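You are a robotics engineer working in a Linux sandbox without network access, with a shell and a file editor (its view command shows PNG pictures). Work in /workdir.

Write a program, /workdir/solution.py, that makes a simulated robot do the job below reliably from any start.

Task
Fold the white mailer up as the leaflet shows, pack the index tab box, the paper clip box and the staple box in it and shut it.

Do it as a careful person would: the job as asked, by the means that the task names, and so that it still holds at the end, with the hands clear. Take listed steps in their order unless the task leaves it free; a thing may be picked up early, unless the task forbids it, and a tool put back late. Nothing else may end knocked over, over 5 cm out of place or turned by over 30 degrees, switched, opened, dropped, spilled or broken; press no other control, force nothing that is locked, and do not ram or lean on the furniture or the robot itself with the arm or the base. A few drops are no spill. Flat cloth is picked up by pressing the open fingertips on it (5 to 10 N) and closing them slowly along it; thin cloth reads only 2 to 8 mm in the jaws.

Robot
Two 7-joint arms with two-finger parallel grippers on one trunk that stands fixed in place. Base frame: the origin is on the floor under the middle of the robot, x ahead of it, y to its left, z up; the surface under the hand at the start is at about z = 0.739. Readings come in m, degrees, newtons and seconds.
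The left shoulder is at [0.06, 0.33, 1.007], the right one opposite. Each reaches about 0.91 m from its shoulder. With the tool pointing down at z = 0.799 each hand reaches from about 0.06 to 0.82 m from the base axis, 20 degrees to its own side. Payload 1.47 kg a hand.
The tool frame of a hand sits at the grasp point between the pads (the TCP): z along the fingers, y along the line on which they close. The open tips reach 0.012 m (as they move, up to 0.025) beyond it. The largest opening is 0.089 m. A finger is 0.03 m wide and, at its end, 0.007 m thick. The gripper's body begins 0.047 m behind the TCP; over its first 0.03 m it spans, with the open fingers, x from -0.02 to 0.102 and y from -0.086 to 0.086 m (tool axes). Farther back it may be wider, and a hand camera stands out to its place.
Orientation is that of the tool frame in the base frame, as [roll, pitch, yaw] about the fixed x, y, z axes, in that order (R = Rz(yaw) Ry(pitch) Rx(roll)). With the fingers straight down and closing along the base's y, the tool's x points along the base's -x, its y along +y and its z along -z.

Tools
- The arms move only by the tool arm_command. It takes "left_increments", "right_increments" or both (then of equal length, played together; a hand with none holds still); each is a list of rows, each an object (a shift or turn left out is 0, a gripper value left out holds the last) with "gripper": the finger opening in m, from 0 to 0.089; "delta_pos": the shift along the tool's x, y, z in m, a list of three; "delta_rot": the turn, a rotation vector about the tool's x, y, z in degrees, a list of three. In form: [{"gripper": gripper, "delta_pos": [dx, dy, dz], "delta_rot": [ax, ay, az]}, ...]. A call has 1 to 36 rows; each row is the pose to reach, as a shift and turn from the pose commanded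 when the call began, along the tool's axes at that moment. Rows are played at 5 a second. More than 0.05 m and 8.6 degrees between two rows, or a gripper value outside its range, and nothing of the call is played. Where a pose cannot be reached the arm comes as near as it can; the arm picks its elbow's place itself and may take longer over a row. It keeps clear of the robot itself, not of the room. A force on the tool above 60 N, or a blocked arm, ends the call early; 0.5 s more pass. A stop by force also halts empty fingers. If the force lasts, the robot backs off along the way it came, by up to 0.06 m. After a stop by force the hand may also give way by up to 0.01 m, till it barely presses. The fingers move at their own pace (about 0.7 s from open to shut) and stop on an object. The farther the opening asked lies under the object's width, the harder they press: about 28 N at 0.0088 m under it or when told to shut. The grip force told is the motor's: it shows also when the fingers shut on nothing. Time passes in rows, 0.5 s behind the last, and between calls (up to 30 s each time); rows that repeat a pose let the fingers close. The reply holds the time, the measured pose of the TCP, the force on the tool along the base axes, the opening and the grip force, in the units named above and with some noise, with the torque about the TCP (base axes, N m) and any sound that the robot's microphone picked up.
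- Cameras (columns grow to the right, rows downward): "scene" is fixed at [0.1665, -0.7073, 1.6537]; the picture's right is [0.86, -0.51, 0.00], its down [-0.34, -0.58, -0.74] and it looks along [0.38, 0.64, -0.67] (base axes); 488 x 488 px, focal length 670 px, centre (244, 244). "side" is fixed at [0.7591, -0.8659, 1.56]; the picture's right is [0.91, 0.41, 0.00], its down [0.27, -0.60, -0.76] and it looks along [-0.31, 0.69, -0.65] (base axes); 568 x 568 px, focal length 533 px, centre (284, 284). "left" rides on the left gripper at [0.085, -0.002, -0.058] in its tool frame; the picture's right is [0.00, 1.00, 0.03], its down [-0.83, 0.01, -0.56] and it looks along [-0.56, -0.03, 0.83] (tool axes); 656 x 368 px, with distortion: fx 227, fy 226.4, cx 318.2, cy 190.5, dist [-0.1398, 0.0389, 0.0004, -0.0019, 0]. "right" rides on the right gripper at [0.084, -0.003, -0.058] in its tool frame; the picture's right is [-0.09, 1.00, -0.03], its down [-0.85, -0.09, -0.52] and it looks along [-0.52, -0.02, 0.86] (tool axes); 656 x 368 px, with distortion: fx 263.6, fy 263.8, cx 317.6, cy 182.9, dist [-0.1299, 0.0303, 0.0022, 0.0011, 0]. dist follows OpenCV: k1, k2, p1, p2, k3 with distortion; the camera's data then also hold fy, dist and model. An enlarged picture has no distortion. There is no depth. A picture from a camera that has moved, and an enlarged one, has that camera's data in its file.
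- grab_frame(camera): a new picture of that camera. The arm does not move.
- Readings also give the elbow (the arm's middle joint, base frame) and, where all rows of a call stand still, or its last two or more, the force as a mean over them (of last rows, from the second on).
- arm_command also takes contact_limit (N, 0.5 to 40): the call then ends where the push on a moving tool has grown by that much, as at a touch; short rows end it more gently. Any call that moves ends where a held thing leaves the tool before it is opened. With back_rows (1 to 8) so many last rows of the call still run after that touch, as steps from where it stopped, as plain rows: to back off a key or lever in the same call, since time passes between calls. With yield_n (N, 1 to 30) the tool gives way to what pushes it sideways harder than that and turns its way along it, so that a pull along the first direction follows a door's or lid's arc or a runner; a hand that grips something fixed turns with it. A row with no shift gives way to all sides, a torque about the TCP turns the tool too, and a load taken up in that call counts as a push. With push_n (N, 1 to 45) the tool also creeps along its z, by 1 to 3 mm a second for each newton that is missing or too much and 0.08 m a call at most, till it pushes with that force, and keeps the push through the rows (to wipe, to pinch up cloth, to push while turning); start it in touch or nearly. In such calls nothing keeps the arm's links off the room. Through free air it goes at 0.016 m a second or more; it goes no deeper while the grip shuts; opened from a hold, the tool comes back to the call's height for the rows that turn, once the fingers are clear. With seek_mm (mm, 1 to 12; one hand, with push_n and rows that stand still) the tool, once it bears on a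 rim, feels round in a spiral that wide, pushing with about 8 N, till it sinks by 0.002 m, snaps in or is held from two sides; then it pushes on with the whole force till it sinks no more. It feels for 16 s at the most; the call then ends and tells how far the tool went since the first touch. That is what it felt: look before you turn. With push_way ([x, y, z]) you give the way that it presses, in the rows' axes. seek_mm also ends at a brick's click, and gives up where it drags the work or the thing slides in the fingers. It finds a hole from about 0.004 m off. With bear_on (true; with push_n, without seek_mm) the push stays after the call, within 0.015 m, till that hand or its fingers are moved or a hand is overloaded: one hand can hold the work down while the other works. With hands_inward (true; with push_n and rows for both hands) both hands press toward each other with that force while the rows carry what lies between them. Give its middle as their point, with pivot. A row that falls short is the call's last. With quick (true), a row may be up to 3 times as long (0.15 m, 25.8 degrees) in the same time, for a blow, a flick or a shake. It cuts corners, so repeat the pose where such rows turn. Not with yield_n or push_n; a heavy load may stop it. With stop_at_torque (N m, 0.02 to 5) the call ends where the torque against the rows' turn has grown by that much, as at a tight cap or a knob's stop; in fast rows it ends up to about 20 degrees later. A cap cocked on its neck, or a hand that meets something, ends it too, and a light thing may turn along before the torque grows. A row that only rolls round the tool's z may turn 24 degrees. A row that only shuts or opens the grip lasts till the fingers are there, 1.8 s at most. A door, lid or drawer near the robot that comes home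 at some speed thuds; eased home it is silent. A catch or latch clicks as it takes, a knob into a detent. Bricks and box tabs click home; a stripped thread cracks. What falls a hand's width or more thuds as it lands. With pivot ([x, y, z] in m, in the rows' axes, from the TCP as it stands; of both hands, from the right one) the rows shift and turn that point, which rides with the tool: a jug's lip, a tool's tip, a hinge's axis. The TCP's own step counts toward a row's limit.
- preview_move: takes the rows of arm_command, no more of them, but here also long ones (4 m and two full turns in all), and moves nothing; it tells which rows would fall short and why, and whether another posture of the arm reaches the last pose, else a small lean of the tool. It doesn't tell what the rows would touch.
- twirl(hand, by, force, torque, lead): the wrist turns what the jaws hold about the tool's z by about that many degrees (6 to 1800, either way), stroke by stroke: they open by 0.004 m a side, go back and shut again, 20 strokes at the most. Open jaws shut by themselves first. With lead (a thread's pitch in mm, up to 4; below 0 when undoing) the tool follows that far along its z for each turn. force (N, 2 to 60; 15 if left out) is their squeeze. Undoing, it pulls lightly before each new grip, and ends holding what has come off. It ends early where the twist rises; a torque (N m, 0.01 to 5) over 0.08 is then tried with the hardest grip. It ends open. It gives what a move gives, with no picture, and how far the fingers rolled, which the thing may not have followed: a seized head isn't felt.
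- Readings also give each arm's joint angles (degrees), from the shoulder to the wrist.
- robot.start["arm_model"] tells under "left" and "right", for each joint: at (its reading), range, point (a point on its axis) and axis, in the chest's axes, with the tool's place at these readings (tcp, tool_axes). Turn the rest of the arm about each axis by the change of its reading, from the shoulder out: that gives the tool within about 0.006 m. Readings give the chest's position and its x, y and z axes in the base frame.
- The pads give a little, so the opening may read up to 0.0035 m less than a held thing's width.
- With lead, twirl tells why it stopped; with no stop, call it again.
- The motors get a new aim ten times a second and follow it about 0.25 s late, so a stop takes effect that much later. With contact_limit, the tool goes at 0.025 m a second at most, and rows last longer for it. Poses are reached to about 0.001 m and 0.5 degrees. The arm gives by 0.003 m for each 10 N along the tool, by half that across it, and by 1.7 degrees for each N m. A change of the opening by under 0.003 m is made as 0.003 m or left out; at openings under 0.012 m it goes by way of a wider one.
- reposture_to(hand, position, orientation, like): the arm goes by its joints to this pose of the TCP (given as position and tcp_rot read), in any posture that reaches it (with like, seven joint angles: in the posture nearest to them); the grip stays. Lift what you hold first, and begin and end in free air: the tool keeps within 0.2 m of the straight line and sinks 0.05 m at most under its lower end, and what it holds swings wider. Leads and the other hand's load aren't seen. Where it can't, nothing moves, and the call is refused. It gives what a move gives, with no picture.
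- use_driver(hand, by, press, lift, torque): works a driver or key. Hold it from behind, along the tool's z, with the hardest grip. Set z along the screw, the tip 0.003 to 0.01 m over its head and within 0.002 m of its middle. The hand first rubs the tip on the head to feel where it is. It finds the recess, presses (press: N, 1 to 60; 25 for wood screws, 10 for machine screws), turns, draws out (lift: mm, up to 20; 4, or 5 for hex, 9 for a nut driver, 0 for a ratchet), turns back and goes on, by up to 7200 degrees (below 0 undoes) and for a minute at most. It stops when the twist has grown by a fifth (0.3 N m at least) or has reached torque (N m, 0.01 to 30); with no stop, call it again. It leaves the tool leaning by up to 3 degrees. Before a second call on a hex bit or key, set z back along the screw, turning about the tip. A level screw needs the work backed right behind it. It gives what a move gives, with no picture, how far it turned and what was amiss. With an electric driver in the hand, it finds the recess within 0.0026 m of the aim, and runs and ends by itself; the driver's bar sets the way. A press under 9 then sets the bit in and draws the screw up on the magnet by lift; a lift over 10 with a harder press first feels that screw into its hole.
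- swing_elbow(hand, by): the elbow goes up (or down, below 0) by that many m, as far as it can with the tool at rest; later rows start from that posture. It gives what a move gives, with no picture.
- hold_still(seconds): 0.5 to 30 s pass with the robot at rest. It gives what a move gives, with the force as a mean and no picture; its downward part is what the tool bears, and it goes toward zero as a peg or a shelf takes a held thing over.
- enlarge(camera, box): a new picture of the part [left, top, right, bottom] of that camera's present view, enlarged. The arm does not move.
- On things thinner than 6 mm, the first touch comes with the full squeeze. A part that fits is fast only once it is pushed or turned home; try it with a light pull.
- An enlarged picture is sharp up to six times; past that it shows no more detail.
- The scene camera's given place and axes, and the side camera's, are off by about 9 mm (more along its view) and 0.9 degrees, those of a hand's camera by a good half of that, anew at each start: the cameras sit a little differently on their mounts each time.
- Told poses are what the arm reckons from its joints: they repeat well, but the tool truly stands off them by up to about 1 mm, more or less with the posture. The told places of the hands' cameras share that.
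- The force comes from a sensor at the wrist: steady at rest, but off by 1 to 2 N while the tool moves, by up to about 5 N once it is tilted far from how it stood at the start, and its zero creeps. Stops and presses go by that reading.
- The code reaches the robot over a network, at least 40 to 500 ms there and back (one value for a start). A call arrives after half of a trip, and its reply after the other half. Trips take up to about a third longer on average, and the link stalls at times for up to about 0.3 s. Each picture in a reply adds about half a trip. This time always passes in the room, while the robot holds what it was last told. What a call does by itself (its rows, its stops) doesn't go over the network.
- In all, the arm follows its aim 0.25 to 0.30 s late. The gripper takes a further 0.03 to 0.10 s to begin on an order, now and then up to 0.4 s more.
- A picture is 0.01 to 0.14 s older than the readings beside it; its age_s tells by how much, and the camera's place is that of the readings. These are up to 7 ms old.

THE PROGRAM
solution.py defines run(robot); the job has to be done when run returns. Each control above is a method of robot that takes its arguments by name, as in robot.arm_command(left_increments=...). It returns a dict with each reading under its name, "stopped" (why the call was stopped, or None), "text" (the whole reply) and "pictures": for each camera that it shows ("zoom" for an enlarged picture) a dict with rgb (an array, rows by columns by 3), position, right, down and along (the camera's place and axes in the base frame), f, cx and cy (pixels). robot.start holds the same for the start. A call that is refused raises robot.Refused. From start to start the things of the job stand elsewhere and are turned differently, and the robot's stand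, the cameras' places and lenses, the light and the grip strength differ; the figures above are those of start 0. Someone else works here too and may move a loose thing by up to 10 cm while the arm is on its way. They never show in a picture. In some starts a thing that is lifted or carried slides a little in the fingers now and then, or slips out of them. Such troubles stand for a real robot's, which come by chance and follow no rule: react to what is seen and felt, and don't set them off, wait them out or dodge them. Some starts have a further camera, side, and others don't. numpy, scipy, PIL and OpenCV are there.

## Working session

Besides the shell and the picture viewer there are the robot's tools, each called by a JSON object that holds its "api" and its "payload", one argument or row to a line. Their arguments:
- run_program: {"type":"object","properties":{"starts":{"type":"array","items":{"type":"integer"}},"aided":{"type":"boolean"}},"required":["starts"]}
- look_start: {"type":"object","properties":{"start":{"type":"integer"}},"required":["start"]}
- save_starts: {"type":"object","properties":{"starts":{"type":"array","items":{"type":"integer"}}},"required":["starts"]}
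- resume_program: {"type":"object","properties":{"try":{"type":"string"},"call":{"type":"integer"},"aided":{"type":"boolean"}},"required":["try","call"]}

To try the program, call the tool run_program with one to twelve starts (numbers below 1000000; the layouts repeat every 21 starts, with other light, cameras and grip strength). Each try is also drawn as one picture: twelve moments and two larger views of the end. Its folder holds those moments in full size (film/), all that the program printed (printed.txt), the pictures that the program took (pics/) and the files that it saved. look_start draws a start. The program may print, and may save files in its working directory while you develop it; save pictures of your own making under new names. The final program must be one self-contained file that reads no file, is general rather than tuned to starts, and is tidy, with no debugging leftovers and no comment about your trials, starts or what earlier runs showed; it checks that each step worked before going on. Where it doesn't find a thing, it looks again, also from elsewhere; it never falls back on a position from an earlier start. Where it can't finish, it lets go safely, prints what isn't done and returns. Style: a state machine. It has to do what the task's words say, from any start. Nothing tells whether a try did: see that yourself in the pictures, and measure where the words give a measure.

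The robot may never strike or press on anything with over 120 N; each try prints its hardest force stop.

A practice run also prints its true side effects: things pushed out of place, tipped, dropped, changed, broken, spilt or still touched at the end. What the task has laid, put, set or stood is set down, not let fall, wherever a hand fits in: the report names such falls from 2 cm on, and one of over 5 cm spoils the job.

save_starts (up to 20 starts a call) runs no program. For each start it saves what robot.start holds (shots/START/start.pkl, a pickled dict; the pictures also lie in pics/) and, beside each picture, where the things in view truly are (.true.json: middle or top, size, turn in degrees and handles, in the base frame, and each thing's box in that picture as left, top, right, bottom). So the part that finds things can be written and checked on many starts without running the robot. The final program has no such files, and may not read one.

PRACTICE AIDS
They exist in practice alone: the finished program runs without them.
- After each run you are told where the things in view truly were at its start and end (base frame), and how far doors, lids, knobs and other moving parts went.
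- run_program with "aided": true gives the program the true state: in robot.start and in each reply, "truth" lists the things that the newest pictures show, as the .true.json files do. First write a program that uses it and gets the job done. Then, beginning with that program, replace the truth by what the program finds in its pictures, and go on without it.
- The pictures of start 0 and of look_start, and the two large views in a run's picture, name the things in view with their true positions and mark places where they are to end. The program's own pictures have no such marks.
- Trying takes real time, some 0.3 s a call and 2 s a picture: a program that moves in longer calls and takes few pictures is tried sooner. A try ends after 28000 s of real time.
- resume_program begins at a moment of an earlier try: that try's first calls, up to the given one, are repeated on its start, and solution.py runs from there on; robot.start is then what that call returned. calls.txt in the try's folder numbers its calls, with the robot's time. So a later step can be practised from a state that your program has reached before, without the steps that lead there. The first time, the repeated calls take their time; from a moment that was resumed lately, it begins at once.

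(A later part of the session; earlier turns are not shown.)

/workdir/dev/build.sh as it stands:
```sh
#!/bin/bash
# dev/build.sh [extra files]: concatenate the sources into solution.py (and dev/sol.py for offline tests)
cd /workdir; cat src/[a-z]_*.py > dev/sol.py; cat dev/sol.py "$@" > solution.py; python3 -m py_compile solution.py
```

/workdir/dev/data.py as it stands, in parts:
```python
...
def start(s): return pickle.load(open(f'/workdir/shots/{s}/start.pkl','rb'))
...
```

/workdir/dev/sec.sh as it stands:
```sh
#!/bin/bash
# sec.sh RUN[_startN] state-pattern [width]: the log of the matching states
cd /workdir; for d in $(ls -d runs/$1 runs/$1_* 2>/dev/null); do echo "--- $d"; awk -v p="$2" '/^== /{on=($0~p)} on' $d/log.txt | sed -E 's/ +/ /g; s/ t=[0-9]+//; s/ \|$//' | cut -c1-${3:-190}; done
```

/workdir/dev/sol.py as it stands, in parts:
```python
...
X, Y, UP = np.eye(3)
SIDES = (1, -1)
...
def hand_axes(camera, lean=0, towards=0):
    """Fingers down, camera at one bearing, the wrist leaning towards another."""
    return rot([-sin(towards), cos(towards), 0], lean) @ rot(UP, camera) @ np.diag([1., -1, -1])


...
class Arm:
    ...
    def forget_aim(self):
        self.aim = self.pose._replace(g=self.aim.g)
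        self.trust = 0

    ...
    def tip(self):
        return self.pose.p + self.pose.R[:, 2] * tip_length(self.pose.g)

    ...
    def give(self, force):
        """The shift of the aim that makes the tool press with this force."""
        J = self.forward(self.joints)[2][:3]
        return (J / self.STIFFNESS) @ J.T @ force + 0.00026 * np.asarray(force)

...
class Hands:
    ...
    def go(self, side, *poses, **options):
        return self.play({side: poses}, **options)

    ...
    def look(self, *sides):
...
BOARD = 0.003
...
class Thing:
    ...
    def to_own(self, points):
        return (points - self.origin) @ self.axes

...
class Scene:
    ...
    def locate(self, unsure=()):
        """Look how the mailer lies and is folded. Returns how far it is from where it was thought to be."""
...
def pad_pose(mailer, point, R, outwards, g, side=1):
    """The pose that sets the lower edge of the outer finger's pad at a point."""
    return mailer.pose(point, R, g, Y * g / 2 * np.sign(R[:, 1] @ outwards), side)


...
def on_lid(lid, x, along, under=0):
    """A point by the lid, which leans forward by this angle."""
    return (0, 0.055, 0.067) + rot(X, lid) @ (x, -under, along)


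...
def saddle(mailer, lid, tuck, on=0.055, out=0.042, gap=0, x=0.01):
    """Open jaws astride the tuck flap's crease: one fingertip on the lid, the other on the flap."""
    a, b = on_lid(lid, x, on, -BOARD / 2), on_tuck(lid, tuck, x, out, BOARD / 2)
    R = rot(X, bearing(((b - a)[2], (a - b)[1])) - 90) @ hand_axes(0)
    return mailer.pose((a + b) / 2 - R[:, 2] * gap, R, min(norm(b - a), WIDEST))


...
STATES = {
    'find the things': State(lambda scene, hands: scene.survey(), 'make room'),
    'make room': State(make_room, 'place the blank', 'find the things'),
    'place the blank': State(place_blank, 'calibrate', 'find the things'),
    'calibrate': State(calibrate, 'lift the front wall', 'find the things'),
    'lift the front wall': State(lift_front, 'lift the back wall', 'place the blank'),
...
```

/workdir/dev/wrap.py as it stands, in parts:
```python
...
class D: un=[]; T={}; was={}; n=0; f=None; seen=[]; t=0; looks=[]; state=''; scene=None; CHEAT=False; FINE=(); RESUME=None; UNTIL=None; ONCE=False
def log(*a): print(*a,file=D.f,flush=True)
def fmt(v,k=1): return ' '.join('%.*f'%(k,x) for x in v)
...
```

{"api": "run_program", "payload": {
  "starts": [63,64,66,67,69,70,71],
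  "aided": true
}}

```text
start 63: the program ran to its end; ended at 867 s after 560 calls; force stops 1, the hardest at 60 N; side effects: starter box hangs over the edge; picture: runs/092_start63/film.png
truly, at the start (base frame, m): white mailer middle [0.637, -0.007, 0.741], turned 119.0 degrees; index tab box middle [0.604, -0.235, 0.748], turned 167.0 degrees; white mailer inside top [0.633, -0.009, 0.742], turned 119.0 degrees; paper clip box middle [0.72, -0.268, 0.748], turned 164.0 degrees; staple box middle [0.624, 0.3, 0.747], turned 29.0 degrees; white mailer right back ear middle [0.508, 0.052, 0.741], turned to 0.0 degrees (shut 90.0, open 0.0); white mailer right inner wall middle [0.543, 0.166, 0.741], turned to 0.0 degrees (shut 90.0, open 0.0); white mailer right wall top middle [0.559, 0.135, 0.741], turned to 0.0 degrees (shut 90.0, open 0.0); white mailer right lid wing middle [0.436, 0.004, 0.741], turned to 0.0 degrees (shut 90.0, open 0.0); white mailer right outer wall middle [0.577, 0.103, 0.741], turned to -0.0 degrees (shut 90.0, open 0.0); white mailer back wall middle [0.561, -0.049, 0.741], turned to -0.0 degrees (shut 90.0, open 0.0); white mailer right front ear middle [0.657, 0.133, 0.741], turned to -0.0 degrees (shut 90.0, open 0.0); white mailer lid middle [0.486, -0.09, 0.741], turned to -0.0 degrees (shut 90.0, open 0.0); white mailer tuck flap middle [0.415, -0.128, 0.741], turned to -0.0 degrees (shut 90.0, open 0.0); white mailer left lid wing middle [0.537, -0.183, 0.741], turned to 0.0 degrees (shut 90.0, open 0.0); white mailer front wall middle [0.713, 0.034, 0.741], turned to 0.0 degrees (shut 90.0, open 0.0)
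truly, at the end (base frame, m): white mailer middle [0.251, 0.026, 0.741], turned 96.0 degrees; index tab box middle [0.251, 0.024, 0.751], turned -175.0 degrees; white mailer inside top [0.247, 0.025, 0.742], turned 96.0 degrees; paper clip box middle [0.25, 0.024, 0.768], turned -175.0 degrees; staple box middle [0.251, 0.025, 0.784], turned 5.0 degrees; white mailer tuck flap middle [0.286, 0.029, 0.89], turned to 60.5 degrees (shut 90.0, open 0.0); white mailer left lid wing middle [0.256, -0.058, 0.836], turned to 87.0 degrees (shut 90.0, open 0.0); white mailer right lid wing middle [0.239, 0.108, 0.836], turned to 87.1 degrees (shut 90.0, open 0.0); white mailer left wall top middle [0.261, -0.064, 0.806], turned to 93.4 degrees (shut 90.0, open 0.0); white mailer lid middle [0.228, 0.023, 0.849], turned to 33.7 degrees (shut 90.0, open 0.0); white mailer left front ear middle [0.291, -0.061, 0.772], turned to 89.5 degrees (shut 90.0, open 0.0); white mailer front wall middle [0.305, 0.031, 0.773], turned to 89.4 degrees (shut 90.0, open 0.0); white mailer right wall top middle [0.242, 0.115, 0.806], turned to 92.5 degrees (shut 90.0, open 0.0); white mailer right front ear middle [0.272, 0.118, 0.772], turned to 89.5 degrees (shut 90.0, open 0.0); white mailer left outer wall middle [0.261, -0.067, 0.774], turned to 89.6 degrees (shut 90.0, open 0.0); white mailer left inner wall middle [0.26, -0.06, 0.774], turned to 85.9 degrees (shut 90.0, open 0.0)
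truly, parts that move: white mailer right back ear turns from 90 (shut) to 0 (open) degrees: 0 at the start, -7 to 171.7 on the way, 89.5 at the end; white mailer right inner wall turns from 90 (shut) to 0 (open) degrees: 0 at the start, 0 to 109.8 on the way, 86.9 at the end; white mailer right wall top turns from 90 (shut) to 0 (open) degrees: 0 at the start, 0 to 98.8 on the way, 92.5 at the end; white mailer right lid wing turns from 90 (shut) to 0 (open) degrees: 0 at the start, 0 to 97.5 on the way, 87.1 at the end; white mailer right outer wall turns from 90 (shut) to 0 (open) degrees: -0 at the start, -0.1 to 90.4 on the way, 89.6 at the end; white mailer back wall turns from 90 (shut) to 0 (open) degrees: -0 at the start, -0 to 141.2 on the way, 90.7 at the end; white mailer right front ear turns from 90 (shut) to 0 (open) degrees: -0 at the start, -6.9 to 172 on the way, 89.5 at the end; white mailer lid turns from 90 (shut) to 0 (open) degrees: -0 at the start, -0 to 61.7 on the way, 33.7 at the end
Could not tuck the flap in: an arm was stopped: stopped in row 8 (right hand): the force on the tool passed its limit at 60 N (the readings are from after the stop); the commanded pose is now the measured one.
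Could not fold the wings: the jaws have missed the board.
Could not fold the wings: the jaws have missed the board.
Could not fold the wings: the jaws have missed the board.
Not done: fold the wings, fold the tuck flap, tuck the flap in, press the lid home.

start 64: the program ran to its end; ended at 846 s after 547 calls; force stops 0; side effects: none; picture: runs/092_start64/film.png
truly, at the start (base frame, m): white mailer middle [0.577, -0.094, 0.745], turned 62.0 degrees; index tab box middle [0.614, -0.349, 0.751], turned 115.0 degrees; white mailer inside top [0.574, -0.092, 0.746], turned 62.0 degrees; paper clip box middle [0.732, -0.202, 0.753], turned -155.0 degrees; staple box middle [0.749, 0.296, 0.752], turned 57.0 degrees; white mailer left inner wall middle [0.483, -0.267, 0.745], turned to 0.0 degrees (shut 90.0, open 0.0); white mailer right lid wing middle [0.477, 0.081, 0.745], turned to 0.0 degrees (shut 90.0, open 0.0); white mailer left back ear middle [0.448, -0.153, 0.745], turned to 0.0 degrees (shut 90.0, open 0.0); white mailer left wall top middle [0.5, -0.236, 0.745], turned to 0.0 degrees (shut 90.0, open 0.0); white mailer left outer wall middle [0.517, -0.205, 0.745], turned to -0.0 degrees (shut 90.0, open 0.0); white mailer left lid wing middle [0.376, -0.105, 0.745], turned to 0.0 degrees (shut 90.0, open 0.0); white mailer tuck flap middle [0.355, 0.027, 0.745], turned to -0.0 degrees (shut 90.0, open 0.0); white mailer right back ear middle [0.556, 0.047, 0.745], turned to 0.0 degrees (shut 90.0, open 0.0); white mailer lid middle [0.426, -0.012, 0.745], turned to -0.0 degrees (shut 90.0, open 0.0); white mailer left front ear middle [0.598, -0.234, 0.745], turned to -0.0 degrees (shut 90.0, open 0.0); white mailer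 back wall middle [0.501, -0.052, 0.745], turned to -0.0 degrees (shut 90.0, open 0.0)
truly, at the end (base frame, m): white mailer middle [0.434, -0.002, 0.745], turned 89.0 degrees; index tab box middle [0.434, -0.002, 0.754], turned 179.0 degrees; white mailer inside top [0.43, -0.002, 0.746], turned 89.0 degrees; paper clip box middle [0.431, -0.002, 0.772], turned 180.0 degrees; staple box middle [0.432, -0.002, 0.789], turned 179.0 degrees; white mailer left wall top middle [0.434, -0.092, 0.81], turned to 94.5 degrees (shut 90.0, open 0.0); white mailer right wall top middle [0.435, 0.088, 0.81], turned to 91.6 degrees (shut 90.0, open 0.0); white mailer left front ear middle [0.464, -0.092, 0.776], turned to 89.5 degrees (shut 90.0, open 0.0); white mailer right front ear middle [0.466, 0.088, 0.776], turned to 89.5 degrees (shut 90.0, open 0.0); white mailer left outer wall middle [0.434, -0.096, 0.778], turned to 89.6 degrees (shut 90.0, open 0.0); white mailer right outer wall middle [0.435, 0.092, 0.778], turned to 89.6 degrees (shut 90.0, open 0.0); white mailer left inner wall middle [0.434, -0.089, 0.778], turned to 85.4 degrees (shut 90.0, open 0.0); white mailer left lid wing middle [0.432, -0.085, 0.784], turned to 88.4 degrees (shut 90.0, open 0.0); white mailer right inner wall middle [0.435, 0.084, 0.778], turned to 87.7 degrees (shut 90.0, open 0.0); white mailer right lid wing middle [0.434, 0.08, 0.784], turned to 89.1 degrees (shut 90.0, open 0.0); white mailer left back ear middle [0.404, -0.092, 0.776], turned to 89.5 degrees (shut 90.0, open 0.0)
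truly, parts that move: white mailer left inner wall turns from 90 (shut) to 0 (open) degrees: 0 at the start, 0 to 109.6 on the way, 85.4 at the end; white mailer right lid wing turns from 90 (shut) to 0 (open) degrees: 0 at the start, -0.3 to 96.6 on the way, 89.1 at the end; white mailer left back ear turns from 90 (shut) to 0 (open) degrees: 0 at the start, -5.4 to 172 on the way, 89.5 at the end; white mailer left wall top turns from 90 (shut) to 0 (open) degrees: 0 at the start, 0 to 99 on the way, 94.5 at the end; white mailer left outer wall turns from 90 (shut) to 0 (open) degrees: -0 at the start, -0.5 to 90.5 on the way, 89.6 at the end; white mailer left lid wing turns from 90 (shut) to 0 (open) degrees: 0 at the start, 0 to 98.3 on the way, 88.4 at the end; white mailer tuck flap turns from 90 (shut) to 0 (open) degrees: -0 at the start, -0 to 109 on the way, 88.2 at the end; white mailer right back ear turns from 90 (shut) to 0 (open) degrees: 0 at the start, -6.8 to 171.1 on the way, 89.5 at the end
Could not lock the first side: the panel ('outer', 1) stands at 56 degrees.
The mailer is folded, packed and shut.

start 66: the program ran to its end; ended at 856 s after 551 calls; force stops 0; side effects: none; picture: runs/092_start66/film.png
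truly, at the start (base frame, m): white mailer middle [0.615, -0.018, 0.738], turned 111.0 degrees; index tab box middle [0.648, -0.339, 0.745], turned -50.0 degrees; white mailer inside top [0.611, -0.019, 0.74], turned 111.0 degrees; paper clip box middle [0.497, 0.319, 0.745], turned -104.0 degrees; staple box middle [0.574, -0.254, 0.744], turned 93.0 degrees; white mailer right inner wall middle [0.545, 0.166, 0.738], turned to 0.0 degrees (shut 90.0, open 0.0); white mailer right back ear middle [0.495, 0.058, 0.738], turned to 0.0 degrees (shut 90.0, open 0.0); white mailer right wall top middle [0.557, 0.134, 0.738], turned to 0.0 degrees (shut 90.0, open 0.0); white mailer right lid wing middle [0.417, 0.02, 0.738], turned to 0.0 degrees (shut 90.0, open 0.0); white mailer right outer wall middle [0.57, 0.1, 0.738], turned to -0.0 degrees (shut 90.0, open 0.0); white mailer left lid wing middle [0.493, -0.178, 0.738], turned to 0.0 degrees (shut 90.0, open 0.0); white mailer left back ear middle [0.576, -0.154, 0.738], turned to 0.0 degrees (shut 90.0, open 0.0); white mailer right front ear middle [0.654, 0.119, 0.738], turned to -0.0 degrees (shut 90.0, open 0.0); white mailer left inner wall middle [0.685, -0.202, 0.738], turned to 0.0 degrees (shut 90.0, open 0.0); white mailer back wall middle [0.534, -0.049, 0.738], turned to -0.0 degrees (shut 90.0, open 0.0); white mailer left wall top middle [0.673, -0.169, 0.738], turned to 0.0 degrees (shut 90.0, open 0.0)
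truly, at the end (base frame, m): white mailer middle [0.442, -0.002, 0.738], turned 90.0 degrees; index tab box middle [0.436, -0.002, 0.748], turned 0.0 degrees; white mailer inside top [0.438, -0.001, 0.74], turned 90.0 degrees; paper clip box middle [0.44, -0.002, 0.765], turned 179.0 degrees; staple box middle [0.441, -0.001, 0.781], turned -1.0 degrees; white mailer left wall top middle [0.442, -0.092, 0.803], turned to 93.7 degrees (shut 90.0, open 0.0); white mailer right wall top middle [0.443, 0.089, 0.803], turned to 91.7 degrees (shut 90.0, open 0.0); white mailer left front ear middle [0.472, -0.092, 0.77], turned to 89.5 degrees (shut 90.0, open 0.0); white mailer right front ear middle [0.474, 0.088, 0.77], turned to 89.5 degrees (shut 90.0, open 0.0); white mailer left outer wall middle [0.442, -0.095, 0.771], turned to 89.6 degrees (shut 90.0, open 0.0); white mailer right outer wall middle [0.443, 0.092, 0.771], turned to 89.6 degrees (shut 90.0, open 0.0); white mailer left inner wall middle [0.442, -0.088, 0.771], turned to 85.8 degrees (shut 90.0, open 0.0); white mailer left lid wing middle [0.44, -0.084, 0.777], turned to 88.9 degrees (shut 90.0, open 0.0); white mailer right inner wall middle [0.443, 0.085, 0.771], turned to 87.7 degrees (shut 90.0, open 0.0); white mailer right lid wing middle [0.442, 0.081, 0.777], turned to 89.1 degrees (shut 90.0, open 0.0); white mailer left back ear middle [0.412, -0.091, 0.769], turned to 89.5 degrees (shut 90.0, open 0.0)
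truly, parts that move: white mailer right inner wall turns from 90 (shut) to 0 (open) degrees: 0 at the start, 0 to 109.4 on the way, 87.7 at the end; white mailer right back ear turns from 90 (shut) to 0 (open) degrees: 0 at the start, -30.5 to 172 on the way, 89.5 at the end; white mailer right wall top turns from 90 (shut) to 0 (open) degrees: 0 at the start, 0 to 99.3 on the way, 91.7 at the end; white mailer right lid wing turns from 90 (shut) to 0 (open) degrees: 0 at the start, 0 to 97 on the way, 89.1 at the end; white mailer right outer wall turns from 90 (shut) to 0 (open) degrees: -0 at the start, -0.1 to 90.4 on the way, 89.6 at the end; white mailer left lid wing turns from 90 (shut) to 0 (open) degrees: 0 at the start, 0 to 97.2 on the way, 88.9 at the end; white mailer left back ear turns from 90 (shut) to 0 (open) degrees: 0 at the start, -30.5 to 171.7 on the way, 89.5 at the end; white mailer right front ear turns from 90 (shut) to 0 (open) degrees: -0 at the start, -32.3 to 172 on the way, 89.5 at the end
The mailer is folded, packed and shut.

start 67: the program ran to its end; ended at 872 s after 568 calls; force stops 0; side effects: none; picture: runs/092_start67/film.png
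truly, at the start (base frame, m): white mailer middle [0.602, -0.057, 0.734], turned 32.0 degrees; index tab box middle [0.856, -0.114, 0.741], turned 180.0 degrees; white mailer inside top [0.6, -0.053, 0.736], turned 32.0 degrees; paper clip box middle [0.651, 0.346, 0.74], turned -43.0 degrees; staple box middle [0.561, -0.268, 0.74], turned 118.0 degrees; white mailer left inner wall middle [0.435, -0.162, 0.734], turned to 0.0 degrees (shut 90.0, open 0.0); white mailer left wall top middle [0.465, -0.143, 0.734], turned to 0.0 degrees (shut 90.0, open 0.0); white mailer left front ear middle [0.551, -0.189, 0.734], turned to -0.0 degrees (shut 90.0, open 0.0); white mailer left outer wall middle [0.495, -0.124, 0.734], turned to -0.0 degrees (shut 90.0, open 0.0); white mailer tuck flap middle [0.468, 0.157, 0.734], turned to -0.0 degrees (shut 90.0, open 0.0); white mailer lid middle [0.511, 0.088, 0.734], turned to -0.0 degrees (shut 90.0, open 0.0); white mailer left lid wing middle [0.421, 0.032, 0.734], turned to 0.0 degrees (shut 90.0, open 0.0); white mailer left back ear middle [0.46, -0.045, 0.734], turned to 0.0 degrees (shut 90.0, open 0.0); white mailer back wall middle [0.556, 0.017, 0.734], turned to -0.0 degrees (shut 90.0, open 0.0); white mailer right lid wing middle [0.6, 0.145, 0.734], turned to 0.0 degrees (shut 90.0, open 0.0); white mailer front wall middle [0.648, -0.13, 0.734], turned to 0.0 degrees (shut 90.0, open 0.0)
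truly, at the end (base frame, m): white mailer middle [0.447, -0.004, 0.734], turned 91.0 degrees; index tab box middle [0.441, -0.006, 0.744], turned -179.0 degrees; white mailer inside top [0.443, -0.005, 0.736], turned 91.0 degrees; paper clip box middle [0.443, -0.005, 0.76], turned -180.0 degrees; staple box middle [0.443, -0.005, 0.775], turned 180.0 degrees; white mailer left wall top middle [0.448, -0.095, 0.799], turned to 94.1 degrees (shut 90.0, open 0.0); white mailer right wall top middle [0.446, 0.086, 0.799], turned to 92.9 degrees (shut 90.0, open 0.0); white mailer right lid wing middle [0.451, 0.078, 0.796], turned to 88.6 degrees (shut 90.0, open 0.0); white mailer left lid wing middle [0.453, -0.087, 0.796], turned to 88.6 degrees (shut 90.0, open 0.0); white mailer right front ear middle [0.475, 0.086, 0.765], turned to 89.5 degrees (shut 90.0, open 0.0); white mailer left front ear middle [0.478, -0.094, 0.765], turned to 89.5 degrees (shut 90.0, open 0.0); white mailer right outer wall middle [0.446, 0.089, 0.767], turned to 89.6 degrees (shut 90.0, open 0.0); white mailer left outer wall middle [0.448, -0.098, 0.767], turned to 89.6 degrees (shut 90.0, open 0.0); white mailer right inner wall middle [0.446, 0.082, 0.767], turned to 86.5 degrees (shut 90.0, open 0.0); white mailer left inner wall middle [0.448, -0.091, 0.767], turned to 85.2 degrees (shut 90.0, open 0.0); white mailer left back ear middle [0.419, -0.095, 0.765], turned to 89.5 degrees (shut 90.0, open 0.0)
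truly, parts that move: white mailer left inner wall turns from 90 (shut) to 0 (open) degrees: 0 at the start, 0 to 106.9 on the way, 85.2 at the end; white mailer left wall top turns from 90 (shut) to 0 (open) degrees: 0 at the start, 0 to 99.2 on the way, 94.1 at the end; white mailer left front ear turns from 90 (shut) to 0 (open) degrees: -0 at the start, -19 to 172 on the way, 89.5 at the end; white mailer left outer wall turns from 90 (shut) to 0 (open) degrees: -0 at the start, -0.1 to 90.5 on the way, 89.6 at the end; white mailer tuck flap turns from 90 (shut) to 0 (open) degrees: -0 at the start, -0.3 to 115.7 on the way, 49.8 at the end; white mailer lid turns from 90 (shut) to 0 (open) degrees: -0 at the start, -0 to 87 on the way, 67.1 at the end; white mailer left lid wing turns from 90 (shut) to 0 (open) degrees: 0 at the start, -0.4 to 97.2 on the way, 88.6 at the end; white mailer left back ear turns from 90 (shut) to 0 (open) degrees: 0 at the start, -18.9 to 170.6 on the way, 89.5 at the end
Could not press the lid home: the panel lid stands at 65 degrees.
Could not press the lid home: the panel lid stands at 66 degrees.
Could not press the lid home: the panel lid stands at 67 degrees.
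Not done: press the lid home.

start 69: the program ran to its end; ended at 788 s after 512 calls; force stops 0; side effects: none; picture: runs/092_start69/film.png
truly, at the start (base frame, m): white mailer middle [0.647, -0.03, 0.738], turned 45.0 degrees; index tab box middle [0.669, 0.376, 0.745], turned 28.0 degrees; white mailer inside top [0.644, -0.027, 0.74], turned 45.0 degrees; paper clip box middle [0.615, -0.296, 0.745], turned 93.0 degrees; staple box middle [0.747, -0.183, 0.745], turned 16.0 degrees; white mailer left inner wall middle [0.508, -0.17, 0.738], turned to 0.0 degrees (shut 90.0, open 0.0); white mailer left wall top middle [0.532, -0.145, 0.738], turned to 0.0 degrees (shut 90.0, open 0.0); white mailer tuck flap middle [0.467, 0.148, 0.738], turned to -0.0 degrees (shut 90.0, open 0.0); white mailer left outer wall middle [0.558, -0.119, 0.738], turned to -0.0 degrees (shut 90.0, open 0.0); white mailer left back ear middle [0.506, -0.051, 0.738], turned to 0.0 degrees (shut 90.0, open 0.0); white mailer lid middle [0.525, 0.091, 0.738], turned to -0.0 degrees (shut 90.0, open 0.0); white mailer left front ear middle [0.627, -0.171, 0.738], turned to -0.0 degrees (shut 90.0, open 0.0); white mailer left lid wing middle [0.45, 0.016, 0.738], turned to 0.0 degrees (shut 90.0, open 0.0); white mailer right lid wing middle [0.6, 0.166, 0.738], turned to 0.0 degrees (shut 90.0, open 0.0); white mailer back wall middle [0.585, 0.031, 0.738], turned to -0.0 degrees (shut 90.0, open 0.0); white mailer right back ear middle [0.667, 0.111, 0.738], turned to 0.0 degrees (shut 90.0, open 0.0)
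truly, at the end (base frame, m): white mailer middle [0.437, -0.003, 0.738], turned 90.0 degrees; index tab box middle [0.434, -0.003, 0.748], turned 0.0 degrees; white mailer inside top [0.433, -0.003, 0.74], turned 90.0 degrees; paper clip box middle [0.433, -0.003, 0.764], turned -1.0 degrees; staple box middle [0.434, -0.004, 0.78], turned -1.0 degrees; white mailer left wall top middle [0.437, -0.093, 0.803], turned to 94.2 degrees (shut 90.0, open 0.0); white mailer right wall top middle [0.437, 0.087, 0.803], turned to 92.7 degrees (shut 90.0, open 0.0); white mailer left front ear middle [0.467, -0.093, 0.77], turned to 89.5 degrees (shut 90.0, open 0.0); white mailer right front ear middle [0.467, 0.087, 0.77], turned to 89.5 degrees (shut 90.0, open 0.0); white mailer left outer wall middle [0.437, -0.097, 0.771], turned to 89.6 degrees (shut 90.0, open 0.0); white mailer right outer wall middle [0.437, 0.09, 0.771], turned to 89.6 degrees (shut 90.0, open 0.0); white mailer left inner wall middle [0.437, -0.09, 0.771], turned to 85.6 degrees (shut 90.0, open 0.0); white mailer left lid wing middle [0.435, -0.086, 0.777], turned to 88.6 degrees (shut 90.0, open 0.0); white mailer right inner wall middle [0.437, 0.083, 0.771], turned to 86.6 degrees (shut 90.0, open 0.0); white mailer right lid wing middle [0.435, 0.079, 0.777], turned to 89.1 degrees (shut 90.0, open 0.0); white mailer left back ear middle [0.407, -0.093, 0.769], turned to 89.5 degrees (shut 90.0, open 0.0)
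truly, parts that move: white mailer left inner wall turns from 90 (shut) to 0 (open) degrees: 0 at the start, 0 to 109.6 on the way, 85.6 at the end; white mailer left wall top turns from 90 (shut) to 0 (open) degrees: 0 at the start, 0 to 99.3 on the way, 94.2 at the end; white mailer tuck flap turns from 90 (shut) to 0 (open) degrees: -0 at the start, -0 to 112 on the way, 88.2 at the end; white mailer left outer wall turns from 90 (shut) to 0 (open) degrees: -0 at the start, -0.1 to 90.5 on the way, 89.6 at the end; white mailer left back ear turns from 90 (shut) to 0 (open) degrees: 0 at the start, -16.4 to 170.3 on the way, 89.5 at the end; white mailer lid turns from 90 (shut) to 0 (open) degrees: -0 at the start, -0 to 91.4 on the way, 91.4 at the end; white mailer left front ear turns from 90 (shut) to 0 (open) degrees: -0 at the start, -16.2 to 172 on the way, 89.5 at the end; white mailer left lid wing turns from 90 (shut) to 0 (open) degrees: 0 at the start, 0 to 97.5 on the way, 88.6 at the end
The mailer is folded, packed and shut.

start 70: the program ran to its end; ended at 801 s after 515 calls; force stops 0; side effects: none; picture: runs/092_start70/film.png
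truly, at the start (base frame, m): white mailer middle [0.493, -0.097, 0.738], turned 2.0 degrees; index tab box middle [0.63, -0.316, 0.745], turned -8.0 degrees; white mailer inside top [0.493, -0.093, 0.74], turned 2.0 degrees; paper clip box middle [0.85, -0.167, 0.745], turned -2.0 degrees; staple box middle [0.713, 0.242, 0.745], turned -103.0 degrees; white mailer right front ear middle [0.61, -0.179, 0.738], turned to -0.0 degrees (shut 90.0, open 0.0); white mailer front wall middle [0.496, -0.183, 0.738], turned to 0.0 degrees (shut 90.0, open 0.0); white mailer tuck flap middle [0.485, 0.155, 0.738], turned to -0.0 degrees (shut 90.0, open 0.0); white mailer right outer wall middle [0.619, -0.093, 0.738], turned to -0.0 degrees (shut 90.0, open 0.0); white mailer lid middle [0.487, 0.074, 0.738], turned to -0.0 degrees (shut 90.0, open 0.0); white mailer right wall top middle [0.655, -0.092, 0.738], turned to 0.0 degrees (shut 90.0, open 0.0); white mailer left lid wing middle [0.381, 0.071, 0.738], turned to 0.0 degrees (shut 90.0, open 0.0); white mailer right inner wall middle [0.69, -0.091, 0.738], turned to 0.0 degrees (shut 90.0, open 0.0); white mailer left front ear middle [0.382, -0.186, 0.738], turned to -0.0 degrees (shut 90.0, open 0.0); white mailer back wall middle [0.49, -0.011, 0.738], turned to -0.0 degrees (shut 90.0, open 0.0); white mailer right lid wing middle [0.593, 0.078, 0.738], turned to 0.0 degrees (shut 90.0, open 0.0)
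truly, at the end (base frame, m): white mailer middle [0.445, -0.001, 0.738], turned 91.0 degrees; index tab box middle [0.441, -0.001, 0.748], turned 0.0 degrees; white mailer inside top [0.441, -0.001, 0.74], turned 91.0 degrees; paper clip box middle [0.439, -0.002, 0.764], turned -2.0 degrees; staple box middle [0.441, -0.002, 0.78], turned 179.0 degrees; white mailer left wall top middle [0.445, -0.091, 0.803], turned to 93.7 degrees (shut 90.0, open 0.0); white mailer right wall top middle [0.444, 0.089, 0.803], turned to 92.4 degrees (shut 90.0, open 0.0); white mailer left front ear middle [0.476, -0.091, 0.77], turned to 89.5 degrees (shut 90.0, open 0.0); white mailer right front ear middle [0.474, 0.089, 0.77], turned to 89.5 degrees (shut 90.0, open 0.0); white mailer left outer wall middle [0.445, -0.095, 0.771], turned to 89.6 degrees (shut 90.0, open 0.0); white mailer right outer wall middle [0.444, 0.092, 0.771], turned to 89.6 degrees (shut 90.0, open 0.0); white mailer left inner wall middle [0.445, -0.088, 0.771], turned to 85.7 degrees (shut 90.0, open 0.0); white mailer left lid wing middle [0.444, -0.084, 0.777], turned to 89.0 degrees (shut 90.0, open 0.0); white mailer right inner wall middle [0.444, 0.085, 0.771], turned to 87.0 degrees (shut 90.0, open 0.0); white mailer right lid wing middle [0.442, 0.081, 0.777], turned to 89.1 degrees (shut 90.0, open 0.0); white mailer left back ear middle [0.416, -0.092, 0.769], turned to 89.5 degrees (shut 90.0, open 0.0)
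truly, parts that move: white mailer right front ear turns from 90 (shut) to 0 (open) degrees: -0 at the start, -25.5 to 172 on the way, 89.5 at the end; white mailer front wall turns from 90 (shut) to 0 (open) degrees: 0 at the start, 0 to 148.3 on the way, 89.2 at the end; white mailer tuck flap turns from 90 (shut) to 0 (open) degrees: -0 at the start, -0.3 to 112.1 on the way, 88.2 at the end; white mailer right outer wall turns from 90 (shut) to 0 (open) degrees: -0 at the start, -0 to 90.4 on the way, 89.6 at the end; white mailer lid turns from 90 (shut) to 0 (open) degrees: -0 at the start, -0 to 91.4 on the way, 91.4 at the end; white mailer right wall top turns from 90 (shut) to 0 (open) degrees: 0 at the start, 0 to 99.3 on the way, 92.4 at the end; white mailer left lid wing turns from 90 (shut) to 0 (open) degrees: 0 at the start, 0 to 96.8 on the way, 89 at the end; white mailer right inner wall turns from 90 (shut) to 0 (open) degrees: 0 at the start, 0 to 109.4 on the way, 87 at the end
The mailer is folded, packed and shut.

start 71: the program ran to its end; ended at 712 s after 489 calls; force stops 0; side effects: none; picture: runs/092_start71/film.png
truly, at the start (base frame, m): white mailer middle [0.546, -0.181, 0.748], turned 82.0 degrees; index tab box middle [0.637, 0.094, 0.754], turned -111.0 degrees; white mailer inside top [0.543, -0.18, 0.749], turned 82.0 degrees; paper clip box middle [0.684, -0.465, 0.756], turned -133.0 degrees; staple box middle [0.59, -0.49, 0.755], turned 149.0 degrees; white mailer left inner wall middle [0.519, -0.376, 0.748], turned to 0.0 degrees (shut 90.0, open 0.0); white mailer left wall top middle [0.524, -0.341, 0.748], turned to 0.0 degrees (shut 90.0, open 0.0); white mailer left outer wall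 middle [0.529, -0.305, 0.748], turned to -0.0 degrees (shut 90.0, open 0.0); white mailer left back ear middle [0.446, -0.281, 0.748], turned to 0.0 degrees (shut 90.0, open 0.0); white mailer right back ear middle [0.478, -0.056, 0.748], turned to 0.0 degrees (shut 90.0, open 0.0); white mailer right lid wing middle [0.391, -0.052, 0.748], turned to 0.0 degrees (shut 90.0, open 0.0); white mailer left lid wing middle [0.362, -0.262, 0.748], turned to 0.0 degrees (shut 90.0, open 0.0); white mailer right wall top middle [0.569, -0.02, 0.748], turned to 0.0 degrees (shut 90.0, open 0.0); white mailer right outer wall middle [0.564, -0.056, 0.748], turned to -0.0 degrees (shut 90.0, open 0.0); white mailer right inner wall middle [0.574, 0.015, 0.748], turned to 0.0 degrees (shut 90.0, open 0.0); white mailer left front ear middle [0.615, -0.305, 0.748], turned to -0.0 degrees (shut 90.0, open 0.0)
truly, at the end (base frame, m): white mailer middle [0.437, -0.002, 0.748], turned 89.0 degrees; index tab box middle [0.436, -0.002, 0.757], turned -1.0 degrees; white mailer inside top [0.433, -0.002, 0.749], turned 89.0 degrees; paper clip box middle [0.432, -0.002, 0.774], turned 178.0 degrees; staple box middle [0.434, -0.002, 0.791], turned 178.0 degrees; white mailer left wall top middle [0.435, -0.092, 0.813], turned to 94.1 degrees (shut 90.0, open 0.0); white mailer right wall top middle [0.439, 0.088, 0.813], turned to 92.5 degrees (shut 90.0, open 0.0); white mailer left front ear middle [0.466, -0.093, 0.779], turned to 89.5 degrees (shut 90.0, open 0.0); white mailer right front ear middle [0.47, 0.087, 0.779], turned to 89.5 degrees (shut 90.0, open 0.0); white mailer left outer wall middle [0.435, -0.096, 0.781], turned to 89.6 degrees (shut 90.0, open 0.0);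 white mailer right outer wall middle [0.439, 0.091, 0.781], turned to 89.6 degrees (shut 90.0, open 0.0); white mailer left inner wall middle [0.435, -0.089, 0.781], turned to 85.7 degrees (shut 90.0, open 0.0); white mailer left lid wing middle [0.434, -0.085, 0.787], turned to 88.6 degrees (shut 90.0, open 0.0); white mailer right inner wall middle [0.439, 0.084, 0.781], turned to 86.9 degrees (shut 90.0, open 0.0); white mailer right lid wing middle [0.438, 0.08, 0.787], turned to 89.1 degrees (shut 90.0, open 0.0); white mailer left back ear middle [0.406, -0.092, 0.779], turned to 89.5 degrees (shut 90.0, open 0.0)
truly, parts that move: white mailer left inner wall turns from 90 (shut) to 0 (open) degrees: 0 at the start, 0 to 108.2 on the way, 85.7 at the end; white mailer left wall top turns from 90 (shut) to 0 (open) degrees: 0 at the start, 0 to 99.3 on the way, 94.1 at the end; white mailer left outer wall turns from 90 (shut) to 0 (open) degrees: -0 at the start, -0.1 to 90.5 on the way, 89.6 at the end; white mailer left back ear turns from 90 (shut) to 0 (open) degrees: 0 at the start, -24.3 to 171.6 on the way, 89.5 at the end; white mailer right back ear turns from 90 (shut) to 0 (open) degrees: 0 at the start, -24.3 to 172 on the way, 89.5 at the end; white mailer right lid wing turns from 90 (shut) to 0 (open) degrees: 0 at the start, 0 to 96.9 on the way, 89.1 at the end; white mailer left lid wing turns from 90 (shut) to 0 (open) degrees: 0 at the start, 0 to 97.5 on the way, 88.6 at the end; white mailer right wall top turns from 90 (shut) to 0 (open) degrees: 0 at the start, 0 to 99.2 on the way, 92.5 at the end
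The mailer is folded, packed and shut.
```

```bash
cd /workdir; dev/sec.sh 092_start63 'wings|tuck|press' 210 | head -48; dev/sec.sh 092_start67 'wings|tuck|press' 210 | head -52; sed -n 42,75p src/h_lid.py
```

```text
--- runs/092_start63
== fold the wings call 454
#455 rise L(-0.3 -110.2 259.5) F(0 1 -1) o60.4 R(-419.5 70.5 255.9) F(0 -0 -0)
#456 turn_hands L(259.5 -109.1 259.1) F(0 0 -1) o60.4 R(-419.5 70.4 255.7) F(-0 -0 -0)
#457 unwind L(260.1 -79.5 258.4) F(0 0 -1) o60.4
#458 unwind L(260.6 -80.4 256.9) F(0 0 -1)
#459 unwind R(-261.2 -79.7 255.9) F(-0 -0 -0)
#460 unwind R(-258.6 -80.5 255.9) F(-0 -0 -0)
#461 approach L(210.0 -70.1 119.4) F(0 0 -1) R(-209.5 -70.5 119.4) F(-0 -1 -0)
 look61 0.78 err(0.2 -0.4 -0.2) w-=-5/0
#464 fold_wings L(119.1 40.4 176.5) F(0 0 -1) o40.0 R(-118.5 41.2 177.0) F(0 0 0) o40.0
#465 fold_wings L(118.8 45.6 131.8) F(-0 -0 -1) o2.7/25 R(-118.3 46.1 132.5) F(1 -0 0) o2.7/25 | w+=2 w-=-0
#466 fold_wings L(78.1 11.6 126.6) F(0 -0 -1) o3.2/26 R(-78.4 11.0 127.4) F(-0 0 -0) o3.2/24 | w+=98 w-=96 sta(443 1 784 y0 t0)
#467 fold_wings L(78.2 -15.9 90.6) F(-0 -0 -1) o3.2/25 R(-78.3 -16.8 92.0) F(0 1 2) o3.2/24 | x=447 lid=41 ind(444 0 751 y180 t1)
== fold the tuck flap call 467
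#468 off_wing R(-160.9 -42.6 121.7) F(-1 0 0) o15.9 | w-=88 pap(443 0 768 y179 t1)
#469 fold_tuck R(-100.3 -37.8 168.8) F(0 -0 -1) o50.0 | x=445
 look62 0.81 err(1.7 -0.5 0.8) 
#472 fold_tuck R(-58.1 -37.8 169.3) F(1 -1 -0) o3.2/25 | w+=96 ind(441 -1 752 y178 t1) pap(441 -1 769 y178 t1) sta(441 0 785 y-2 t1)
#473 off_wing L(161.2 -42.5 121.3) F(0 0 -1) o15.9 | x=448 w+=88 lid=39 tuck=2 ind(445 -1 751 y179 t0) pap(444 -1 768 y179 t0) sta(445 0 784 y-1 t0)
#474 fold_tuck L(10.3 2.5 149.5) F(0 1 -1) o84.8 | back=91
#475 fold_tuck L(9.5 -8.9 140.9) F(0 1 -1) o84.8
#476 fold_tuck L(9.8 -13.5 119.5) F(0 -0 -1) o70.8 R(-57.8 -43.4 126.1) F(1 -0 -0) o3.2/24 | x=444 lid=41 tuck=79 ind(441 -1 751 y179 t0) pap(440 -1 768 y179 t0) sta(441 0 784 y-1 t0)
#477 fold_tuck L(10.6 -15.8 115.6) F(1 0 -0) o71.2
#478 fold_tuck R(-57.5 -43.8 126.7) F(0 -0 -1) o14.0 | x=438 lid=44 tuck=68 ind(435 -2 751 y179 t0) pap(434 -1 768 y179 t0) sta(435 -1 784 y-1 t0)
#479 fold_tuck R(-99.2 -43.3 126.6) F(1 -0 -1) o14.0
#480 fold_tuck R(-117.9 -15.0 102.8) F(1 -0 -0) o14.0 | x=435 tuck=64 ind(432 -1 751 y179 t0) pap(432 -1 768 y179 t0) sta(432 0 784 y-1 t0)
== tuck the flap in call 480
#481 approach R(-93.4 -15.1 84.4) F(-0 -1 -0) | lid=46 tuck=63
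 look63 0.70 err(-0.6 1.0 -0.0) 
#484 approach R(-93.3 -15.6 84.4) F(0 -0 -0)
 look64 0.73 err(0.2 1.1 0.0) 
#487 hold_wall R(-88.7 -15.0 74.8) F(-1 -0 0) | tuck=60 pap(430 -1 768 y179 t0)
#488 hold_wall R(-89.3 -14.3 69.2) F(1 -1 22) | x=433 sta(430 0 784 y-1 t0)
#489 tuck_in L(9.9 -13.1 100.3) F(2 -3 2) o54.8/1 | lid=52 tuck=108 ind(430 -1 751 y179 t0)
 look65 0.77 err(-1.6 0.5 -0.5) 
#492 tuck_in L(8.8 -28.7 78.2) F(-0 0 1) o70.4/1 stopped in row 8 (right hand): the force on the tool passed its limit at 60 N (the readings are from after the stop) | lid=62 tuck=105
!! FAILURE tuck the flap in : an arm was stopped: stopped in row 8 (right hand): the force on the tool passed its limit at 60 N (the readings are from after the stop); the commanded pose is now the measured one
#493 let_go L(9.3 -56.3 179.7) F(0 0 -1) o88.4 | x=435 lid=45 tuck=60 ind(432 -1 751 y179 t0)
#494 let_go R(-144.2 -15.3 145.6) F(0 -0 -0) | lid=34 sta(432 1 784 y-1 t0)
#495 rise L(9.8 -56.3 268.1) F(0 0 -1) o88.4 R(-144.1 -15.3 263.9) F(0 -0 -1)
#496 turn_hands L(259.3 -54.6 267.7) F(1 -0 -1) o88.4 R(-241.4 -16.6 264.7) F(0 0 -0)
#497 unwind L(250.7 -69.5 271.3) F(-0 0 -1) o88.4
#498 unwind L(243.7 -70.2 263.2) F(0 0 -1)
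#499 unwind R(-242.5 -70.6 263.0) F(-0 -0 -0)
#500 unwind R(-243.1 -70.0 262.9) F(0 -0 -0)
#501 study L(210.3 -69.3 119.3) F(-0 1 -1) R(-209.4 -69.3 119.0) F(-0 -1 -0)
 look66 0.85 err(-0.8 -0.2 0.3) 
--- runs/092_start67
== fold the wings call 478
#479 rise L(423.1 70.8 255.3) F(-1 0 0) R(0.1 -110.0 258.7) F(0 -0 -0) o59.8
#480 turn_hands L(423.0 70.9 255.4) F(-1 0 0) R(-256.9 -110.8 259.2) F(1 0 0) o59.8
#481 unwind L(261.8 -80.2 254.7) F(-1 0 1)
#482 unwind L(263.1 -79.4 256.6) F(-0 0 1)
#483 unwind R(-258.0 -80.3 259.1) F(0 -0 -0) o59.8
#484 unwind R(-256.6 -80.9 255.7) F(0 -0 -0)
#485 approach L(209.9 -69.6 119.8) F(-1 0 0) R(-209.6 -69.6 120.3) F(0 -1 1)
 look61 0.79 err(-0.5 -0.5 0.1) 
#488 fold_wings L(118.8 44.1 177.1) F(-0 0 0) o39.9 R(-118.6 45.2 177.5) F(0 -0 -0) o39.9
#489 fold_wings L(118.5 49.0 131.4) F(-1 0 0) o2.8/20 R(-118.7 48.8 132.5) F(1 -0 0) o2.8/20 | w-=-0
#490 fold_wings L(78.5 13.0 128.2) F(-1 0 0) o3.2/20 R(-78.2 13.2 128.8) F(1 0 0) o3.2/20 | w-=97 w+=96 ind(444 -4 744 y180 t0)
#491 fold_wings L(78.8 -15.6 91.0) F(-2 1 2) o3.2/20 R(-78.0 -15.4 90.6) F(2 0 0) o3.2/20 | x=447 lid=42 ind(441 -4 744 y179 t0) pap(443 -3 760 y180 t0)
== fold the tuck flap call 491
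#492 off_wing R(-162.1 -42.5 121.8) F(1 0 0) o16.1 | w-=88 sta(442 -2 775 y178 t0)
#493 fold_tuck R(-100.5 -37.8 168.9) F(-1 -2 1) o50.0
 look62 0.81 err(-1.6 -0.1 0.2) 
#496 fold_tuck R(-58.5 -38.4 168.7) F(-1 -2 0) o3.2/20 | x=445 y=-4 yaw=88 w+=95 ind(438 -5 745 y178 t1) pap(440 -4 761 y177 t1) sta(440 -3 776 y177 t1)
#497 off_wing L(161.7 -42.0 122.1) F(-1 1 0) o16.1 | y=-1 tuck=2 lid=40 w+=88 ind(440 -3 744 y179 t0) pap(442 -2 760 y178 t0) sta(442 -2 775 y178 t0)
#498 fold_tuck L(10.4 1.3 149.1) F(-1 0 1) o84.3 | x=447 back=91 front=90
#499 fold_tuck L(9.9 -8.8 139.2) F(-1 1 0) o84.3
#500 fold_tuck L(9.9 -14.3 119.5) F(-1 0 0) o70.3 R(-58.2 -43.5 125.6) F(-1 -2 1) o3.2/20 | x=441 tuck=78 lid=42 ind(436 -3 745 y178 t1) pap(438 -2 761 y178 t1) sta(438 -2 776 y177 t1)
#501 fold_tuck L(10.4 -16.2 116.2) F(-0 -0 2) o70.7/1 | pap(437 -3 760 y178 t1)
#502 fold_tuck R(-57.9 -42.7 126.5) F(-1 -2 1) o14.0 | tuck=74 ind(435 -4 744 y179 t0)
#503 fold_tuck R(-100.3 -43.2 125.8) F(-1 -2 0) o14.0
#504 fold_tuck R(-118.4 -14.7 102.7) F(0 -1 1) o14.0 | x=439 sta(436 -2 775 y177 t0)
== tuck the flap in call 504
#505 approach R(-93.7 -14.3 84.8) F(0 -1 1) | lid=43 ind(433 -4 744 y179 t0)
 look63 0.73 err(-1.0 -0.1 -0.9) 
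#508 approach R(-92.9 -14.8 85.0) F(-0 -1 1) | tuck=72 pap(435 -3 760 y178 t0)
 look64 0.72 err(-1.2 -0.1 -0.8) 
#511 hold_wall R(-88.5 -15.3 74.8) F(0 -1 1)
#512 hold_wall R(-88.6 -13.9 69.0) F(1 -0 26)
#513 tuck_in L(10.2 -12.0 99.5) F(-1 -2 3) o54.2/2 | tuck=116 lid=47
 look65 0.78 err(-1.3 -0.4 -0.8) 
#516 tuck_in L(9.7 -35.9 62.1) F(-0 3 5) o71.7/3 | tuck=69 lid=82
#517 tuck_in L(10.4 -37.4 126.5) F(-1 0 0) o70.0 stopped in row 3 (left hand): the held thing left the tool | tuck=64 lid=55
#518 tuck_in L(9.7 -37.3 151.1) F(-1 0 1) o70.0
 look66 0.62 err(-1.2 -0.2 -0.9) lid=90/55 tuck=107/64 w+=93/88
== press the lid home call 520
#521 press_lid L(0.3 -29.7 88.0) F(-1 1 1) | lid=76
#522 press_lid L(-0.3 -29.7 71.8) F(3 7 14) | tuck=46 lid=86 front=91
#523 press_lid L(-0.4 -30.0 71.0) F(6 11 25) | tuck=38
#524 press_lid L(50.1 -30.5 118.5) F(-1 1 0) | tuck=50 lid=65
#525 lift_off R(-89.4 -14.7 100.8) F(-0 -1 1)
#526 press_lid L(209.2 -70.6 119.7) F(-1 0 0) R(-210.1 -70.7 119.8) F(0 -1 1)
 look67 0.65 err(-0.4 -1.0 0.4) tuck=120/50 w+=93/89
 CHECK FAILED the panel lid stands at 65 degrees
!! FAILURE press the lid home : the panel lid stands at 65 degrees
#529 let_go L(259.0 -70.4 199.2) F(-1 1 0)
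#530 let_go R(-259.8 -68.6 200.4) F(0 -1 0)
    check_pinch(hands, *SIDES)
    hands.play(both(*((start, wing, 0) for wing in np.linspace(8, 97, 12))))
    hands.play(both(*((lid, 97, 0) for lid in np.linspace(start, 43, 8))))
    mailer.state.update({'back': 91, 'lid': 42, ('wing', 1): 90, ('wing', -1): 90})


def fold_tuck(scene, hands):
    """Fold the tuck flap with the right hand and pass it to the left. One is on the lid throughout."""
    mailer, lid, start = scene.mailer, 42, max(scene.mailer['tuck'], 0)

    def off_wing(side):
        hands.go(side, *(wing_pose(mailer, side, lid, 92, *key)
                         for key in ((0,), (0.016,), (0.016, 0.035), (0.016, 0.04, 0.08))))

    def pinch(tuck, g, x=0.058):
        return mailer.pose(on_tuck(lid, tuck, x, 0.034), rot(X, lid + tuck) @ hand_axes(180, 90, 0), g, side=-1)

    if not hands[1].pinches():
        return
    off_wing(-1)
    g = 0.05 - 0.03 * sin(start)
    hands.fly({-1: [pinch(start, g, 0.16), pinch(start, g, 0.1)]})
    scene.locate()
    hands.go(-1, pinch(start, g), pinch(start, 0), pinch(start, 0))
    check_pinch(hands, -1)
    off_wing(1)
    astride_crease = partial(saddle, mailer, lid, out=0.036)
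    hands.fly({1: [mailer.pose([0.17, -0.02, 0.18], hand_axes(-45)), astride_crease(start, gap=0.04, x=0.08),
                   astride_crease(start, gap=0.015)]})
    hands.go(1, astride_crease(start))
    angles = np.linspace(start + 8, 80, 11)
    hands.play({1: [astride_crease(tuck - 8) for tuck in angles], -1: [pinch(tuck, 0) for tuck in angles]})
    hands.go(1, saddle(mailer, lid, 80))
    hands.go(-1, pinch(80, 0.014))
```

```bash
cd /workdir && grep -E '^ *49[0-3]\b' runs/092_start63/calls.txt | cut -c1-300; cat > /tmp/exp.py <<'EOF'
def _exp(scene,hands):
    mailer=scene.mailer
    for s in SIDES: hands[s].forget_aim()
    hands[-1].aim=hands[-1].aim._replace(g=0,p=hands[-1].aim.p-hands[-1].give(hands[-1].force))
    mailer.state.update(lid=48, tuck=110)
    scene.locate()
    hands[1].aim=hands[1].aim._replace(g=saddle(mailer,50,111).g)
    def on_top(lid, gap=0):
        return pad_pose(mailer, on_lid(lid, 0.01, 0.06, -BOARD / 2) + UP * gap, hand_axes(0, 20, -90), Y, 0.07)
    for p in [saddle(mailer, *key) for key in ((50, 111), (54, 112, 0.057), (58, 112, 0.059, 0.04), (62, 111, 0.06, 0.037), (68, 107, 0.06, 0.031))]+list(map(on_top,(72,77,82,86))):
        hands.go(1,p); log('   g=%.1f'%(p.g*1000),'R',fmt(mailer.to_own(hands[-1].tip())*1000),fmt(hands[-1].force@mailer.axes,0)); hands.look(-1)
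    hands.go(1,p)
STATES['tuck the flap in']=STATES['tuck the flap in']._replace(action=_exp)
D.FINE=(); D.UNTIL='press the lid home'; D.ONCE=True
_r2=run
def run(robot):
    D.RESUME=('092_start63' if abs(robot.start['time']-T63)<3 else '092_start67','tuck the flap in'); _r2(robot)
EOF
grep -E '^#(489|492) ' runs/092_start63/log.txt | cut -c1-20;  grep -E '^#(513|516) ' runs/092_start67/log.txt | cut -c1-20
```

```text
490 737.4 s grab_frame
491 737.6 s grab_frame
492 740.5 s arm_command
493 743.9 s arm_command
#489 t=737 tuck_in L
#492 t=740 tuck_in L
#513 t=764 tuck_in L
#516 t=768 tuck_in L
```

```bash
cd /workdir && sed -i 's/T63/737/' /tmp/exp.py && dev/build.sh dev/wrap.py /tmp/exp.py
```

```text
(no output)
```

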